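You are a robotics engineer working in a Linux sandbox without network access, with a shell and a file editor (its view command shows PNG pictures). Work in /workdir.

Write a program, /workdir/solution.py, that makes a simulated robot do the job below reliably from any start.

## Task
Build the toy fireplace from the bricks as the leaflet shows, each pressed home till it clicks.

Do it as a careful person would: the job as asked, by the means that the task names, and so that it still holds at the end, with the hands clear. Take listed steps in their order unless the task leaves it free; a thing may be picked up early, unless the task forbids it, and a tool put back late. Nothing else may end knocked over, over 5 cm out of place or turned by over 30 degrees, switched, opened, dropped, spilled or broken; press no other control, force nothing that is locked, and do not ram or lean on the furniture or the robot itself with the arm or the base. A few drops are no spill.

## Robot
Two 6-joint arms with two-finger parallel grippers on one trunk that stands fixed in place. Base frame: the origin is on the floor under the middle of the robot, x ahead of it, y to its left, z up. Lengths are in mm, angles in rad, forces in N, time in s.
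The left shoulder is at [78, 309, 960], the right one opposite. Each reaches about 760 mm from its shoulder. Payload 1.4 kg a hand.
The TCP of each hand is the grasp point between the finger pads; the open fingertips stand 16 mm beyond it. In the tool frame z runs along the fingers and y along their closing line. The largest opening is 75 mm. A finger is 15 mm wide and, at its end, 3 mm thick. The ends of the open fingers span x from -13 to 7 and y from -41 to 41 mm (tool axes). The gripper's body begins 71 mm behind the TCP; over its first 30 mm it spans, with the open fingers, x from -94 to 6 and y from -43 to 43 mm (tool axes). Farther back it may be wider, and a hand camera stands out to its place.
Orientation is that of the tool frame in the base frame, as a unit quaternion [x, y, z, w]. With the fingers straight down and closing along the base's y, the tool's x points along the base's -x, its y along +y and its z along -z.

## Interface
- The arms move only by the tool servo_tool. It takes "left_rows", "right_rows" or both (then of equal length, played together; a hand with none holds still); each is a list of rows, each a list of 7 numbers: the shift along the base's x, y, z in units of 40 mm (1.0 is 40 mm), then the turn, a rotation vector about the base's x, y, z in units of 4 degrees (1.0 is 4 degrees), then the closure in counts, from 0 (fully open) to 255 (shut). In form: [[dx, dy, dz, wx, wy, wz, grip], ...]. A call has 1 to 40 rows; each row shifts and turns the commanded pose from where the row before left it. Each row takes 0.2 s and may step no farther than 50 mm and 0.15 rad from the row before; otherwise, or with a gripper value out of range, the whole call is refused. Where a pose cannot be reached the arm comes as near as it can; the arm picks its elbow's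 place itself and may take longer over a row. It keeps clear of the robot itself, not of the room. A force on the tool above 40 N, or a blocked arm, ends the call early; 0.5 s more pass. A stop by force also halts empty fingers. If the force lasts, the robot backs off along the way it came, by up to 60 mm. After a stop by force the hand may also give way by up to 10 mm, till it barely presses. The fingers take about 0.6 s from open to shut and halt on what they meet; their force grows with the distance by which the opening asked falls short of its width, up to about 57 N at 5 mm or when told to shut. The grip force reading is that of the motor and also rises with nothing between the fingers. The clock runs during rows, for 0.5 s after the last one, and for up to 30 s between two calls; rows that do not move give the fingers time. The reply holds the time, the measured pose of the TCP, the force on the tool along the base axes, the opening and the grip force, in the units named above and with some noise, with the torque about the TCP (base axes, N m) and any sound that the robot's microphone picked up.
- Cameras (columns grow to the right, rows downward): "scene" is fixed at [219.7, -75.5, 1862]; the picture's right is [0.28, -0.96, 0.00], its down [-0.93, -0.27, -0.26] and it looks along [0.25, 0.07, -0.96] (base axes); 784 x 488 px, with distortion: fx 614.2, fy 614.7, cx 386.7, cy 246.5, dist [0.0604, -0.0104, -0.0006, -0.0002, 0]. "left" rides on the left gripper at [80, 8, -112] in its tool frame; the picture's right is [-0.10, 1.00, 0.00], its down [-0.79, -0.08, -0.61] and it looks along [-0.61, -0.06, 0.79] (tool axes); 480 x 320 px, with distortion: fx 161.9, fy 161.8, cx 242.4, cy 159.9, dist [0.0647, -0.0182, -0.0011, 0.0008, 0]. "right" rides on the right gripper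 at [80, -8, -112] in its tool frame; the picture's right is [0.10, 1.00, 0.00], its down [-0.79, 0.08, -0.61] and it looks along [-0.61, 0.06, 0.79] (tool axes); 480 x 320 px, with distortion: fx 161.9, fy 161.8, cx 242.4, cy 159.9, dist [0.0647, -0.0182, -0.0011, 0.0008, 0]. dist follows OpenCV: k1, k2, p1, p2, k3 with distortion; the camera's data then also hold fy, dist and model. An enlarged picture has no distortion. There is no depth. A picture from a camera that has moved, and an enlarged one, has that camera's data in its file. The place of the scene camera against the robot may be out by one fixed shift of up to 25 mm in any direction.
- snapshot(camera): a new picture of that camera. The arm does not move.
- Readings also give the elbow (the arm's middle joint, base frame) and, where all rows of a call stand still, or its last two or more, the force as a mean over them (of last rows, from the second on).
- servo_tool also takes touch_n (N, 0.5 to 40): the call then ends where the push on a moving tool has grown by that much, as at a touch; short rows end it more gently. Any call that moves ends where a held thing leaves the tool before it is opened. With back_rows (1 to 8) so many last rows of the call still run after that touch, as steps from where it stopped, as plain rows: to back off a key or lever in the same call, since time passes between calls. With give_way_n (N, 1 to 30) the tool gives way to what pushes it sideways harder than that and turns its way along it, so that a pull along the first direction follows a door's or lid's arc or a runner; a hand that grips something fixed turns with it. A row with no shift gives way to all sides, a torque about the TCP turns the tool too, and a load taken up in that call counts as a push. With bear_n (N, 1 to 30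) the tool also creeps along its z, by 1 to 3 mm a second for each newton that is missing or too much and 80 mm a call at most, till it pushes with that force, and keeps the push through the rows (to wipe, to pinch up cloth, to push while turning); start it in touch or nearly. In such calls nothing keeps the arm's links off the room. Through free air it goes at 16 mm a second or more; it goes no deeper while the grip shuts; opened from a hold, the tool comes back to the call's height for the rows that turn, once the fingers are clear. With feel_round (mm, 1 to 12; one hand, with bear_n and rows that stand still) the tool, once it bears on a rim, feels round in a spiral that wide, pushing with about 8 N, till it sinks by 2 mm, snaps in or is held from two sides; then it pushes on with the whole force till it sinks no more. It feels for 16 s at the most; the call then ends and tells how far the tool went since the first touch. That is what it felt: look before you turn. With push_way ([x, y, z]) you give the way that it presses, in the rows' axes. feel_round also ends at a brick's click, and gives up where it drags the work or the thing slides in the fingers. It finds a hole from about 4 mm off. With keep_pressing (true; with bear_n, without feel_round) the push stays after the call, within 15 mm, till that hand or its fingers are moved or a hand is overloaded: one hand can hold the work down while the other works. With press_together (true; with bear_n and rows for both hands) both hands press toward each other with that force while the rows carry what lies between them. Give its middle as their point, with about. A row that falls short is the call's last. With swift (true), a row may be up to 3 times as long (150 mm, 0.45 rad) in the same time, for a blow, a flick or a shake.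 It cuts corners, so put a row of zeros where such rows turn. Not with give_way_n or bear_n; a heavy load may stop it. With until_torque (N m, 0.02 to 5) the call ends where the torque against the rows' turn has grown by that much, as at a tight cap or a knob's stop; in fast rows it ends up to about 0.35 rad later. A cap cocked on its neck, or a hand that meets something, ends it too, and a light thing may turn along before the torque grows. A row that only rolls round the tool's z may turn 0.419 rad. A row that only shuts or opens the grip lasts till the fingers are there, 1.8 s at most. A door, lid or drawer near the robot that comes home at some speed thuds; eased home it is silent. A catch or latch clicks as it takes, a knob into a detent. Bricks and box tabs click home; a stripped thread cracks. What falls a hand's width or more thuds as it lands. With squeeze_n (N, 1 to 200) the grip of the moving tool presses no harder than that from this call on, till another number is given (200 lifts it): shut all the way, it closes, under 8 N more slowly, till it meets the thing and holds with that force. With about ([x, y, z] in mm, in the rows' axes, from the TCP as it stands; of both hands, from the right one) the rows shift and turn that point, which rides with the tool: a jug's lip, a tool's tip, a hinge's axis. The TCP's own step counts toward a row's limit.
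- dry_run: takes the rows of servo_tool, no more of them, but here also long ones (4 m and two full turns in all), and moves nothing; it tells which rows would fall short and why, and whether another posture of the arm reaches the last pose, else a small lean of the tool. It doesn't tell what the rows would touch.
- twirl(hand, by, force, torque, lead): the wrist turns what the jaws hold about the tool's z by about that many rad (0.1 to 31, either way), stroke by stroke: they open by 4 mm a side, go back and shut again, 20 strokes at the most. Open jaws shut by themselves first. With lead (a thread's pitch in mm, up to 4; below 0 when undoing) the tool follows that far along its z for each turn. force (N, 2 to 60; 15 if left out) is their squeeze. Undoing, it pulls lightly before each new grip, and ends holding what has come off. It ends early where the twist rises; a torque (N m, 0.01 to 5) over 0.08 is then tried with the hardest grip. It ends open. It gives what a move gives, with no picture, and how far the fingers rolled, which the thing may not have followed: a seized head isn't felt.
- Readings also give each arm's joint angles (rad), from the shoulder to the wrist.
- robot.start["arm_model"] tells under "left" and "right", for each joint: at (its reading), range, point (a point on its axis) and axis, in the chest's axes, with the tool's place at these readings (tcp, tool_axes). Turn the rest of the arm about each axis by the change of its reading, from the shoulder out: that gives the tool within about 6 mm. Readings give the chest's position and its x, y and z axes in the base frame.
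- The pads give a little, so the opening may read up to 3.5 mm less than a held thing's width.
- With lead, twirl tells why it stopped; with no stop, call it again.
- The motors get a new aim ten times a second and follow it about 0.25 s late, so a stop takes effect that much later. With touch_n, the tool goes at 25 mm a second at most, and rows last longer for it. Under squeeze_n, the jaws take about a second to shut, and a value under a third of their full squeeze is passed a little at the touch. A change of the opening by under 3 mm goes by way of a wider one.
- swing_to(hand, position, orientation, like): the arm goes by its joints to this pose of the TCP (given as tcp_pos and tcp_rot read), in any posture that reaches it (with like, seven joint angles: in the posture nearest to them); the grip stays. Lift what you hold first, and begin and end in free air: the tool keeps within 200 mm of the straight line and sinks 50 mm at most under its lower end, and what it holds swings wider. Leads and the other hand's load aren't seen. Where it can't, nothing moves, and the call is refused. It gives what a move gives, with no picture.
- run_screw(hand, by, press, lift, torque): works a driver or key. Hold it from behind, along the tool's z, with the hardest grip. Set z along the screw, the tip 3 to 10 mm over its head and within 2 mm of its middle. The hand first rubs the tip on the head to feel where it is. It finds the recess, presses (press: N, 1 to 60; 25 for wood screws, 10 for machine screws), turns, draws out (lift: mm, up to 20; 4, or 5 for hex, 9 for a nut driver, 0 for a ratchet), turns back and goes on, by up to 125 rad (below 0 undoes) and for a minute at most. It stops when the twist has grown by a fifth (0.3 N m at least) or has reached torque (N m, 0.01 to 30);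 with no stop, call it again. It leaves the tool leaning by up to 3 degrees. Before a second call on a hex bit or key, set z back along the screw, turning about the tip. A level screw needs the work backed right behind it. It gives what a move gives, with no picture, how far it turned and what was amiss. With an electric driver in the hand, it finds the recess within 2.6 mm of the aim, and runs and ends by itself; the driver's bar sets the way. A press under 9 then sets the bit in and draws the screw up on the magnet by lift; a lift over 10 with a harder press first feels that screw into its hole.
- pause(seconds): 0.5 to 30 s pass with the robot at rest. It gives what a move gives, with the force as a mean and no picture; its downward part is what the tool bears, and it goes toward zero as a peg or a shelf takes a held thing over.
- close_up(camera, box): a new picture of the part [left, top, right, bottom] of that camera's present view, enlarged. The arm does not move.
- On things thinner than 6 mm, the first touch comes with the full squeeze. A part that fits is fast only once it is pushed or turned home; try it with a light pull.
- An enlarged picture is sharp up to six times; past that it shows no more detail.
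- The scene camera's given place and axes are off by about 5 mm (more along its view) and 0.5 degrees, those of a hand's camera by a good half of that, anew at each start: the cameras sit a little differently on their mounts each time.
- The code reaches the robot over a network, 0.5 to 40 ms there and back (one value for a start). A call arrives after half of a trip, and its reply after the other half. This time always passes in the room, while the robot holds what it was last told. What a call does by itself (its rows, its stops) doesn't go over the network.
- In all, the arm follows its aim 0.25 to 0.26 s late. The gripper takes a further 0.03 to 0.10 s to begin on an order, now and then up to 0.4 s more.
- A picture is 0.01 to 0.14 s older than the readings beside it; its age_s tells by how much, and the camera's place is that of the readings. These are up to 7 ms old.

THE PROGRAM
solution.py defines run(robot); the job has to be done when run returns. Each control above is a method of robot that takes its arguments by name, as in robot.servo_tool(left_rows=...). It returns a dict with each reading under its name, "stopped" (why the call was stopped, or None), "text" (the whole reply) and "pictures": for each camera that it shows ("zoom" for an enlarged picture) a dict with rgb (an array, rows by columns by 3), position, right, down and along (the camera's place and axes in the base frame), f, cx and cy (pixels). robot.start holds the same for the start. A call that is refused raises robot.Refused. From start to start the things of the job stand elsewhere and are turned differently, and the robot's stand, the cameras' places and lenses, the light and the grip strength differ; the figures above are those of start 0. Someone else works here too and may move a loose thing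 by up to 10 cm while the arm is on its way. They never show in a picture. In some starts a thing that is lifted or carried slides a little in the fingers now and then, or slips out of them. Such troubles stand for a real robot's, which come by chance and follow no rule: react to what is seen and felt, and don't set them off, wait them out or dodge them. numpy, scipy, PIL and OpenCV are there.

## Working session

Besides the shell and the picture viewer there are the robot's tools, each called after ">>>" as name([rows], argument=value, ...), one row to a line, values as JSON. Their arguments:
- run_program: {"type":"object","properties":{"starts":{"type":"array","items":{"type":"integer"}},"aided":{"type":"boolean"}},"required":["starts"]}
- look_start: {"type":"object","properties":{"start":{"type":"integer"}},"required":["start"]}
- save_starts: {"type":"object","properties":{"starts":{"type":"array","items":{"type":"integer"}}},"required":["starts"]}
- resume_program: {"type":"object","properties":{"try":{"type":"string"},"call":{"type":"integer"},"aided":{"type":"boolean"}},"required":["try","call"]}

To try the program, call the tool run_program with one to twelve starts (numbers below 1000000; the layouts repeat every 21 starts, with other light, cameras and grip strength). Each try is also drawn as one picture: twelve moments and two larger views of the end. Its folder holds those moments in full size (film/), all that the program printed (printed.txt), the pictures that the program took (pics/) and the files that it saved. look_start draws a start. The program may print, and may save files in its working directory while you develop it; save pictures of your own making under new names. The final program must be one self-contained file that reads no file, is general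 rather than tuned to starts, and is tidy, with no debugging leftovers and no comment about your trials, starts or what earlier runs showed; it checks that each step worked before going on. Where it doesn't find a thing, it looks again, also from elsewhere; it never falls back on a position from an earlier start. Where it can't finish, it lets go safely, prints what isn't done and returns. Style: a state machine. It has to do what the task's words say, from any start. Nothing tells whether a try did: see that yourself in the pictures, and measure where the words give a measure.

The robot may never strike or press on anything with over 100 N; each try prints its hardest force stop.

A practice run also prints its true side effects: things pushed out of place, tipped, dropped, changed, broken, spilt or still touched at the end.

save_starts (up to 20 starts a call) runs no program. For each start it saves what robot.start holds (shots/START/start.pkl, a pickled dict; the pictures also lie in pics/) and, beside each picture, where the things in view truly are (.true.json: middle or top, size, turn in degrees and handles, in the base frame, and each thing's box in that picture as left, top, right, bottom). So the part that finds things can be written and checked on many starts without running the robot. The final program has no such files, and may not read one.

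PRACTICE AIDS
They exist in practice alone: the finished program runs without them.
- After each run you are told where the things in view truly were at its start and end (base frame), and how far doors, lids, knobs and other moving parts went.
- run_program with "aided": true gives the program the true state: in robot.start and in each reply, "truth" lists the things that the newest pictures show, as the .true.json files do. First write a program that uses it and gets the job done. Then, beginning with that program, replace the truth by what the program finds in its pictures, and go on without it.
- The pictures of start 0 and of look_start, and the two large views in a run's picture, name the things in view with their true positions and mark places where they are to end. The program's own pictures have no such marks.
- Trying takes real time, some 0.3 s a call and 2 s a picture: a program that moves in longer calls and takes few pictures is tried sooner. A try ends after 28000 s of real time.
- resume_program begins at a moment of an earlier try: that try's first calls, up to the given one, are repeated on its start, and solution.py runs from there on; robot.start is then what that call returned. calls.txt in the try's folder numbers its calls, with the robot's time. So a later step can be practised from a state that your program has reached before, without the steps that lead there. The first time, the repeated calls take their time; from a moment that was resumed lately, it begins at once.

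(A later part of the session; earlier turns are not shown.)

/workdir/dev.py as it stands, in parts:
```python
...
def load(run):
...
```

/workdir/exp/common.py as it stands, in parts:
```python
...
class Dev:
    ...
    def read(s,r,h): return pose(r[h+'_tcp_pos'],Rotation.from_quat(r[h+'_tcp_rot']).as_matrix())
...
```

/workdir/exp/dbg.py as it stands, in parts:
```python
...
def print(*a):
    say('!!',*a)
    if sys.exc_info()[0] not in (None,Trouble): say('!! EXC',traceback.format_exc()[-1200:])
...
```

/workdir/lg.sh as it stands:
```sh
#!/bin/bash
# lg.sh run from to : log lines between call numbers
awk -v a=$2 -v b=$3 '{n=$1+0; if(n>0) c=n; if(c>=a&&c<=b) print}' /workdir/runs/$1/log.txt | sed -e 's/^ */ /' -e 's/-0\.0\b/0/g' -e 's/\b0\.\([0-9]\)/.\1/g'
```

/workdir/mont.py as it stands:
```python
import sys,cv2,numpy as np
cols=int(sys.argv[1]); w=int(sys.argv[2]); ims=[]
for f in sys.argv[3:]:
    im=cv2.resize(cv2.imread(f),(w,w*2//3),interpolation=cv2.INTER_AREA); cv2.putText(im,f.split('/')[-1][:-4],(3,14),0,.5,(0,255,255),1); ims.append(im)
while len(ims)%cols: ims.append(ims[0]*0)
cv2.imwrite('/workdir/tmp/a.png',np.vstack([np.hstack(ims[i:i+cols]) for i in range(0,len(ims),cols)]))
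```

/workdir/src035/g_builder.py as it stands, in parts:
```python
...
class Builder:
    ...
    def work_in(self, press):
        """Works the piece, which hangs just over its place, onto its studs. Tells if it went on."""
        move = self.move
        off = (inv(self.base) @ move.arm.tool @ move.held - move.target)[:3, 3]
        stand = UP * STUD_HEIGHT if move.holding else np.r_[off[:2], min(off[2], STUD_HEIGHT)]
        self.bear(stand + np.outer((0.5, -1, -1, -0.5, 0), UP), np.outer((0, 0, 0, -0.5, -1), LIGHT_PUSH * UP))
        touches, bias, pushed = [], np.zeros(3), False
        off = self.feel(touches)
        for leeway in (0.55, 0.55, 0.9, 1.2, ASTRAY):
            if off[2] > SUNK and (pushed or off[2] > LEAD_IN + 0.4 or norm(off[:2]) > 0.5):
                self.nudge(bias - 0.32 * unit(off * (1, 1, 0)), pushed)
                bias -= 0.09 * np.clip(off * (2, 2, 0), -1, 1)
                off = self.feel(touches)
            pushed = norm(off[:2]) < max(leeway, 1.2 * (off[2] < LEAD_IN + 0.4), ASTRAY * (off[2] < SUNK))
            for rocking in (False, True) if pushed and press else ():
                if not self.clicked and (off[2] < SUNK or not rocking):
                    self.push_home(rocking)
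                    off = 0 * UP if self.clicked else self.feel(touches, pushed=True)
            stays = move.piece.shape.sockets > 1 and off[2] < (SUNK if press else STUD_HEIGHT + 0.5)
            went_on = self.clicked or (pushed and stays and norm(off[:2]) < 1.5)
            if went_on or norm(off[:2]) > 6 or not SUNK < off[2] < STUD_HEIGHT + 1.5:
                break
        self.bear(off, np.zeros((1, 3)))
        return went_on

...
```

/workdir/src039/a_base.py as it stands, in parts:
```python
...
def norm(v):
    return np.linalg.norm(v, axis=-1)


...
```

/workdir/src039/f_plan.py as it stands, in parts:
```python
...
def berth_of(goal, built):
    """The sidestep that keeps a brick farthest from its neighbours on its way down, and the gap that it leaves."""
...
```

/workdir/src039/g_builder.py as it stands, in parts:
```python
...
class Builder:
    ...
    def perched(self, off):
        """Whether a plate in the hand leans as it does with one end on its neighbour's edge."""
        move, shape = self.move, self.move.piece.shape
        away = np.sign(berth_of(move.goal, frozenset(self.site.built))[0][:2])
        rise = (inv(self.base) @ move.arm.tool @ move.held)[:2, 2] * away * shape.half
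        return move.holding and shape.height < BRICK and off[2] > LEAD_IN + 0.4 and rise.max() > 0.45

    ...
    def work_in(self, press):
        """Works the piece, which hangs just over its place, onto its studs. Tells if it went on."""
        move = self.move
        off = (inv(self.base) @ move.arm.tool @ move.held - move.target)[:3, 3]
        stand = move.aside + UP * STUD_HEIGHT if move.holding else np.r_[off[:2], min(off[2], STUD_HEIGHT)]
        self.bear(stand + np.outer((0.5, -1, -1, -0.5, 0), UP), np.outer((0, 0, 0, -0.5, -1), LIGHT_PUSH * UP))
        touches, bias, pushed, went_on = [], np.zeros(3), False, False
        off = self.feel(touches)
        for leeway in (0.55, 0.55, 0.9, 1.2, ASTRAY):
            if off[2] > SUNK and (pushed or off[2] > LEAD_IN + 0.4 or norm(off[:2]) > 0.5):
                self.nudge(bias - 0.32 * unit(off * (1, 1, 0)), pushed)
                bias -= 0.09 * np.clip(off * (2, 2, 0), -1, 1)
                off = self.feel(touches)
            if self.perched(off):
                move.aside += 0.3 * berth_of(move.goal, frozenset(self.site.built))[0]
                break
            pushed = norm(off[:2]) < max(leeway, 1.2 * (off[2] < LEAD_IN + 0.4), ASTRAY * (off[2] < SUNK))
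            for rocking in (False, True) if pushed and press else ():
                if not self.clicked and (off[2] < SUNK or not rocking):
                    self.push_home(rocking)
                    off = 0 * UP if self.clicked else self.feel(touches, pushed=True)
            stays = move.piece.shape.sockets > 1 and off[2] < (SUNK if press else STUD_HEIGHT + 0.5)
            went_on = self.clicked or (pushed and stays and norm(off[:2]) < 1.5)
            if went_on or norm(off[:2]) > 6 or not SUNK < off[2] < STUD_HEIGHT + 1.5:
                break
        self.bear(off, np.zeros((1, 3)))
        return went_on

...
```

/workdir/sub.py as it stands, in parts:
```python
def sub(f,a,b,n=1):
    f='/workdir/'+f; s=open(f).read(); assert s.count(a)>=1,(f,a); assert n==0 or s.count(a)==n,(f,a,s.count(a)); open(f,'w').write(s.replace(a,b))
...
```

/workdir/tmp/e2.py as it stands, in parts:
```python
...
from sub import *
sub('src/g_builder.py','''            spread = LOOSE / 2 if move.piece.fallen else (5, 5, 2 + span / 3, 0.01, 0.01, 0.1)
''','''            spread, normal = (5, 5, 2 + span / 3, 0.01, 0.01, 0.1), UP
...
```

```bash
cd /workdir && ./py - <<'E'
from sub import sub
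f='src/g_builder.py'
sub(f,'''            if self.perched(off):
                move.aside += 0.3 * berth_of(move.goal, frozenset(self.site.built))[0]
                break
            pushed = norm''','''            pushed = norm''')
sub(f,'''        touches, bias, pushed, went_on = [], np.zeros(3), False, False
''','''        touches, bias, pushed = [], np.zeros(3), False
''')
sub(f,'''            if went_on or norm(off[:2]) > 6 or''','''            if self.perched(off):
                move.aside += 0.3 * berth_of(move.goal, frozenset(self.site.built))[0]
                went_on = False
                break
            if went_on or norm(off[:2]) > 6 or''')
E
S='s/\[[0-9.]* [-0-9.]* 7[34][0-9]\.[0-9]\]//'
awk '/^===== 3 beige.*GOAL/{p++} p==1' runs/039_start103/log.txt | cut -c1-150 | grep -v sight | head -34; echo; awk '/^===== 4 beige.*GOAL/{p=1} /^===== 5/{p=0} p' runs/039_start100/log.txt | cut -c1-150 | grep -v sight | head -22; echo; awk '/^===== 13 brown.*GOAL/{p=1} /^===== 14/{p=0} p' runs/039_start99/log.txt | cut -c1-150 | grep -v sight | head -24
```

```text
===== 3 beige 2x3 plate right spin 0 tilt 20 [-6.0 0.0 5.4] [569 -422 -16] GOAL
251 PICK -> CARRY
    253 hand [0.85] [0.0 0.0 -0.1 -0.8 -0.3 0.1] w 30.3
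    254 model [0.87] [473.9 70.2 739.7] -138.7
    257 gauge [0.88 0.88] [1.47 -3.34 9.47] [0.4 -0.0 0.1] [474.1 69.7 739.8] -138.8 H [0.0 0.0 -0.1 -1.1 -0.4 0.1]
257 CARRY -> SEAT
    259 gauge [0.88 0.89] [0.06 -1.61 7.26] [0.1 -0.1 -0.1] [474.3 69.4 739.6] -138.8 H [-0.0 0.0 -0.1 -1.1 -0.4 0.1]
    261 gauge [0.89 0.89] [0.50 0.16 4.04] [-0.1 0.2 -0.2] [473.9 69.1 738.8] -138.8 H [0.0 -0.0 -0.1 -1.1 -0.4 0.0]
    262 nudge [0.14 -0.29 0.00] 0.3
    263 gauge [0.89 0.88] [0.50 0.28 3.93] [-0.4 0.2 0.3] [472.9 70.2 738.8] -138.7 H [0.2 -0.0 -0.2 -1.1 -0.6 0.1]
266 SEAT -> CHECK
    267 gauge [0.86 0.27 0.36] False [-0.0 -0.1 -0.1] [472.9 70.2 738.8] -138.7
267 CHECK -> None
!! CHECK: the beige 2x3 plate is not seen at its place
269 RECOVER -> PRESS
    272 gauge [0.85 0.23 0.41] False [-0.1 -0.0 0.0] [472.9 70.2 738.8] -138.7
272 PRESS -> None
!! PRESS: the beige 2x3 plate is not seen at its place
274 RECOVER -> PRESS
    276 gauge [0.89 0.26 0.42] False [0.0 -0.0 -0.0] [472.9 70.2 738.8] -138.7
276 PRESS -> None
!! PRESS: the beige 2x3 plate is not seen at its place
278 RECOVER -> CHOOSE
278 CHOOSE -> SEARCH
     282 any ['beige 2x3 plate'] [446 70 759] [0.92] h 11.4 beige 2x3 plate [448.1 68.6 755.4] lean 0 True
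282 SEARCH -> CHOOSE
  loose 16 missing [] doubts ['[570 -371]', '[873 78]', '[544 -302]', '[483 -288]', '[417 -223]', '[557 52]', '[613 -205]', '[610 -31]', '[645 39]', '
282 CHOOSE -> PICK
===== 3 beige 2x3 plate left spin 0 tilt 0 [-15.8 0.0 1.2] [448 69 51] [420 500 180]
   fallen: w 32 tool 0>0 piece 0>0
290 PICK -> TUMBLE
    292 hand [0.82] [-0.2 0.2 -0.4 0.1 -0.1 0.3] w 30.5
295 TUMBLE -> CHOOSE
295 CHOOSE -> SEARCH

===== 4 beige 2x3 plate right spin 0 tilt 0 [6.0 0.0 3.0] [420 20 -60] GOAL
280 PICK -> CARRY
    282 hand [0.85] [-0.6 0.1 -0.8 -0.1 0.2 0.2] w 30.6
    283 model [0.86] [475.7 -157.8 745.8] 76.7
    286 gauge [0.85 0.89] [0.86 -2.49 10.33] [0.5 0.1 -0.2] [476.0 -156.4 745.9] 76.7 H [-0.6 0.1 -0.7 -0.1 0.1 0.1]
286 CARRY -> SEAT
    288 gauge [0.85 0.88] [-1.38 -0.38 6.45] [0.2 0.2 -0.2] [475.8 -155.9 745.6] 76.8 H [-0.7 0.1 -0.5 -0.1 0.1 0.2]
    290 gauge [0.84 0.88] [-1.34 -0.17 6.51] [-0.2 0.3 0.3] [475.4 -155.8 744.6] 76.8 H [-0.8 0.1 -0.4 -0.0 0.2 0.2]
    291 nudge [0.32 0.04 0.00] 0.3
    292 gauge [0.84 0.88] [-1.04 -0.17 6.17] [-0.2 0.4 0.3] [475.1 -155.5 744.5] 76.8 H [-0.7 0.1 -0.5 0.0 0.5 0.1]
    293 nudge [0.40 0.09 0.00] 0.4
    294 gauge [0.84 0.88] [-1.06 -0.15 5.98] [0.1 0.1 0.3] [475.5 -155.9 744.5] 76.8 H [-0.6 0.1 -0.8 0.1 0.5 0.2]
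    295 nudge [0.49 0.09 0.00] 0.5
    296 gauge [0.85 0.87] [1.72 0.04 3.86] [0.1 -0.5 0.4] [475.7 -156.4 745.1] 76.7 H [-0.4 0.1 -0.9 0.2 0.6 0.2]
    297 nudge [-0.06 0.05 0.00] 0.1
    298 gauge [0.85 0.88] [1.24 -0.07 4.18] [0.2 -0.1 0.3] [475.8 -156.1 745.0] 76.7 H [-0.7 0.1 -0.5 0.1 0.9 0.2]
    299 nudge [-0.15 0.07 0.00] 0.2
    300 gauge [0.85 0.89] [1.26 0.06 4.24] [-0.1 -0.0 0.2] [475.6 -156.4 744.8] 76.7 H [-0.8 0.1 -0.4 0.1 1.0 0.2]
303 SEAT -> CHECK
    304 gauge [0.86 0.90 0.94] [-0.07 -0.10 3.83] [-1.3 -0.2 -0.1] [475.5 -157.2 746.4] 76.7
304 CHECK -> PRESS
    306 gauge [0.86 0.93 0.94] [-0.02 -0.00 3.69] [-0.7 -0.2 0.0] [475.8 -157.9 745.7] 76.6

===== 13 brown 2x4 plate right spin 0 tilt 0 [0.0 0.0 3.0] [460 19 150] GOAL
565 PICK -> CARRY
    567 hand [0.88] [0.2 0.0 -0.6 -0.2 -0.5 -0.0] w 30.7
    568 model [0.85] [478.0 -119.4 735.7] -173.0
    570 gauge [0.86 0.90] [3.56 0.84 10.28] [0.1 0.2 -0.0] [478.6 -119.7 735.8] -173.0 H [0.3 0.1 -0.7 -0.2 -0.7 -0.0]
570 CARRY -> SEAT
    572 gauge [0.86 0.87] [-1.71 0.01 6.58] [0.1 0.5 -0.2] [478.3 -119.6 735.9] -173.0 H [0.3 0.1 -0.7 -0.2 -0.7 -0.1]
    574 gauge [0.85 0.88] [-1.14 0.32 6.64] [0.1 0.0 -0.2] [478.0 -119.5 736.2] -172.9 H [0.3 0.0 -0.7 -0.2 -0.7 -0.1]
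    576 gauge [0.86 0.89] [-1.18 0.32 6.50] [-0.1 0.1 -0.2] [478.7 -120.0 734.8] -173.0 H [0.3 0.0 -0.7 -0.2 -0.8 -0.0]
    577 nudge [0.31 -0.06 0.00] 0.3
    578 gauge [0.86 0.88] [-1.10 0.45 6.14] [-0.1 0.6 0.1] [478.4 -120.1 734.6] -173.0 H [0.4 0.0 -0.8 -0.3 -1.1 -0.1]
    579 nudge [0.40 -0.13 0.00] 0.4
    580 gauge [0.85 0.88] [-1.16 0.47 6.08] [-0.1 0.6 0.1] [478.5 -120.0 734.7] -173.0 H [0.5 0.0 -1.0 -0.3 -1.4 -0.1]
    581 nudge [0.49 -0.20 0.00] 0.5
    582 gauge [0.85 0.88] [-1.22 0.45 5.96] [-0.1 0.6 0.0] [478.2 -119.2 735.1] -172.8 H [0.6 0.0 -1.2 -0.3 -1.6 -0.1]
    583 nudge [0.58 -0.27 0.00] 0.6
    584 gauge [0.84 0.87] [5.14 0.14 4.54] [-0.2 -0.7 -0.2] [478.8 -119.6 735.5] -172.9 H [0.6 0.0 -1.1 -0.3 -1.9 -0.1]
    585 nudge [0.04 -0.28 0.00] 0.3
    586 gauge [0.85 0.87] [1.97 0.14 4.36] [-0.2 -0.4 0.0] [478.5 -119.4 735.2] -172.9 H [0.6 0.0 -1.1 -0.4 -1.9 -0.1]
    587 push 13 []
    588 gauge [0.86 0.88] [2.16 0.16 3.94] [-0.2 0.6 0.0] [478.5 -119.9 734.7] -172.9 H [0.5 0.0 -0.7 -0.4 -2.7 -0.1]
    591 gauge [0.85 0.88] [3.19 0.73 7.19] [-0.0 -0.1 0.0] [477.7 -120.0 736.6] -173.0 H [0.4 -0.0 -0.5 -0.5 -2.9 -0.1]
    593 gauge [0.85 0.87] [-0.60 -0.07 8.08] [-0.0 0.4 -0.0] [477.3 -120.2 736.0] -172.9 H [0.5 0.0 -0.7 -0.6 -3.0 -0.1]
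    595 gauge [0.85 0.88] [-0.12 0.03 3.23] [-0.0 -0.2 -0.1] [479.0 -120.2 735.7] -172.9 H [0.5 -0.0 -0.7 -0.6 -3.0 -0.1]
```

```bash
cd /workdir && cat > tmp/pp.py <<'E'
import sys; sys.path.insert(0,'/workdir')
from dev import *
run=sys.argv[1]; st,L=load(run)
print(' '.join(list(L[int(n)-1][2]['pictures'].values())[0]['file'] for n in sys.argv[2:]))
E
./py mont.py 3 520 $(./py tmp/pp.py 039_start103 261 263 267 272 276 282); ./lg.sh 039_start103 262 268 | cut -c1-220
```

```text
 262 nudge [.14 -.29 .00] .3
 263 gauge [.89 .88] [.50 .28 3.93] [-.4 .2 .3] [472.9 70.2 738.8] -138.7 H [.2 0 -.2 -1.1 -.6 .1]
 266 SEAT -> CHECK
 267 gauge [.86 .27 .36] False [0 -.1 -.1] [472.9 70.2 738.8] -138.7
 267 CHECK -> None
 !! CHECK: the beige 2x3 plate is not seen at its place
```

View /workdir/tmp/a.png

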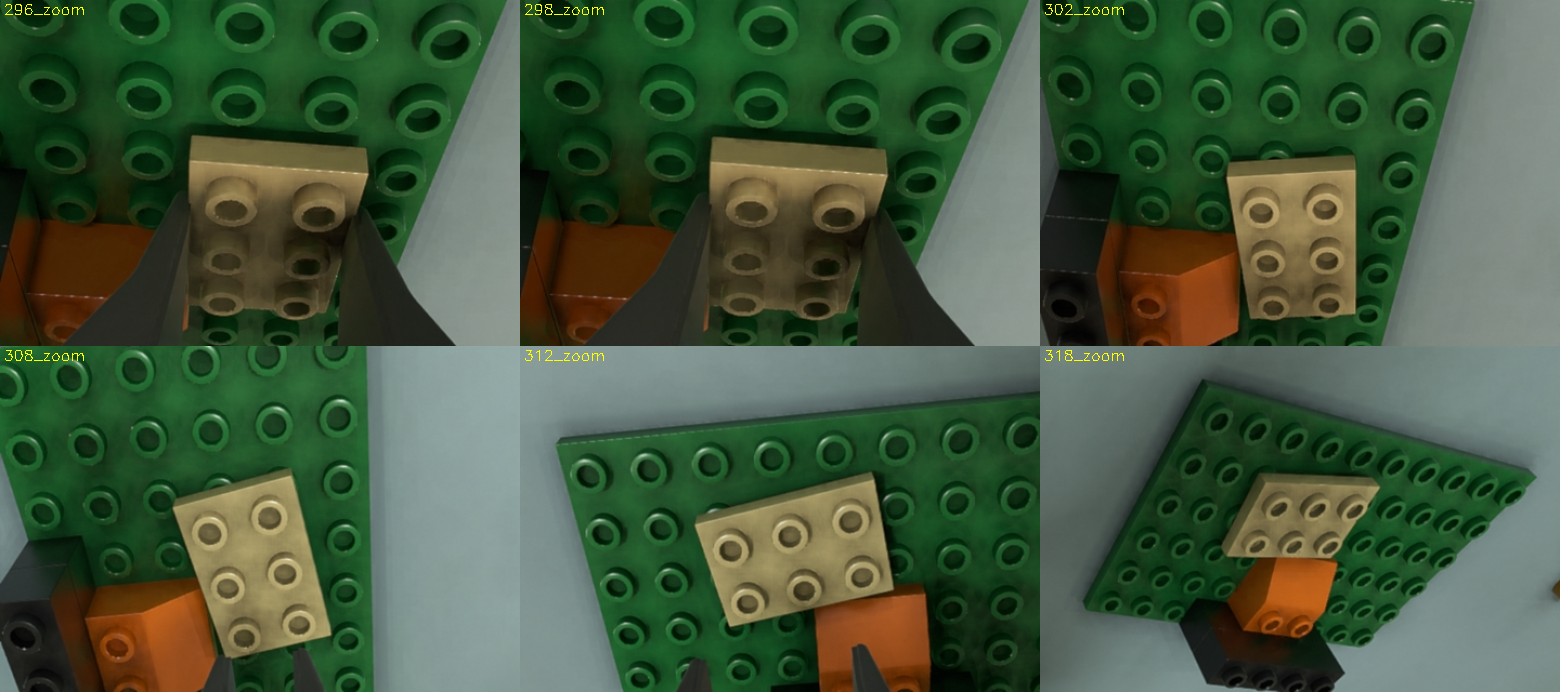

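```bash
cd /workdir && sed -n '/def work_in/,/return went_on/p' src/g_builder.py && awk 'length>120' src/*.py; ./build.sh rec dbg cfg && ./py -c "import ast;ast.parse(open('solution.py').read())"
```

```text
    def work_in(self, press):
        """Works the piece, which hangs just over its place, onto its studs. Tells if it went on."""
        move = self.move
        off = (inv(self.base) @ move.arm.tool @ move.held - move.target)[:3, 3]
        stand = move.aside + UP * STUD_HEIGHT if move.holding else np.r_[off[:2], min(off[2], STUD_HEIGHT)]
        self.bear(stand + np.outer((0.5, -1, -1, -0.5, 0), UP), np.outer((0, 0, 0, -0.5, -1), LIGHT_PUSH * UP))
        touches, bias, pushed = [], np.zeros(3), False
        off = self.feel(touches)
        for leeway in (0.55, 0.55, 0.9, 1.2, ASTRAY):
            if off[2] > SUNK and (pushed or off[2] > LEAD_IN + 0.4 or norm(off[:2]) > 0.5):
                self.nudge(bias - 0.32 * unit(off * (1, 1, 0)), pushed)
                bias -= 0.09 * np.clip(off * (2, 2, 0), -1, 1)
                off = self.feel(touches)
            pushed = norm(off[:2]) < max(leeway, 1.2 * (off[2] < LEAD_IN + 0.4), ASTRAY * (off[2] < SUNK))
            for rocking in (False, True) if pushed and press else ():
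                if not self.clicked and (off[2] < SUNK or not rocking):
                    self.push_home(rocking)
                    off = 0 * UP if self.clicked else self.feel(touches, pushed=True)
            stays = move.piece.shape.sockets > 1 and off[2] < (SUNK if press else STUD_HEIGHT + 0.5)
            went_on = self.clicked or (pushed and stays and norm(off[:2]) < 1.5)
            if self.perched(off):
                move.aside += 0.3 * berth_of(move.goal, frozenset(self.site.built))[0]
                went_on = False
                break
            if went_on or norm(off[:2]) > 6 or not SUNK < off[2] < STUD_HEIGHT + 1.5:
                break
        self.bear(off, np.zeros((1, 3)))
        return went_on
```

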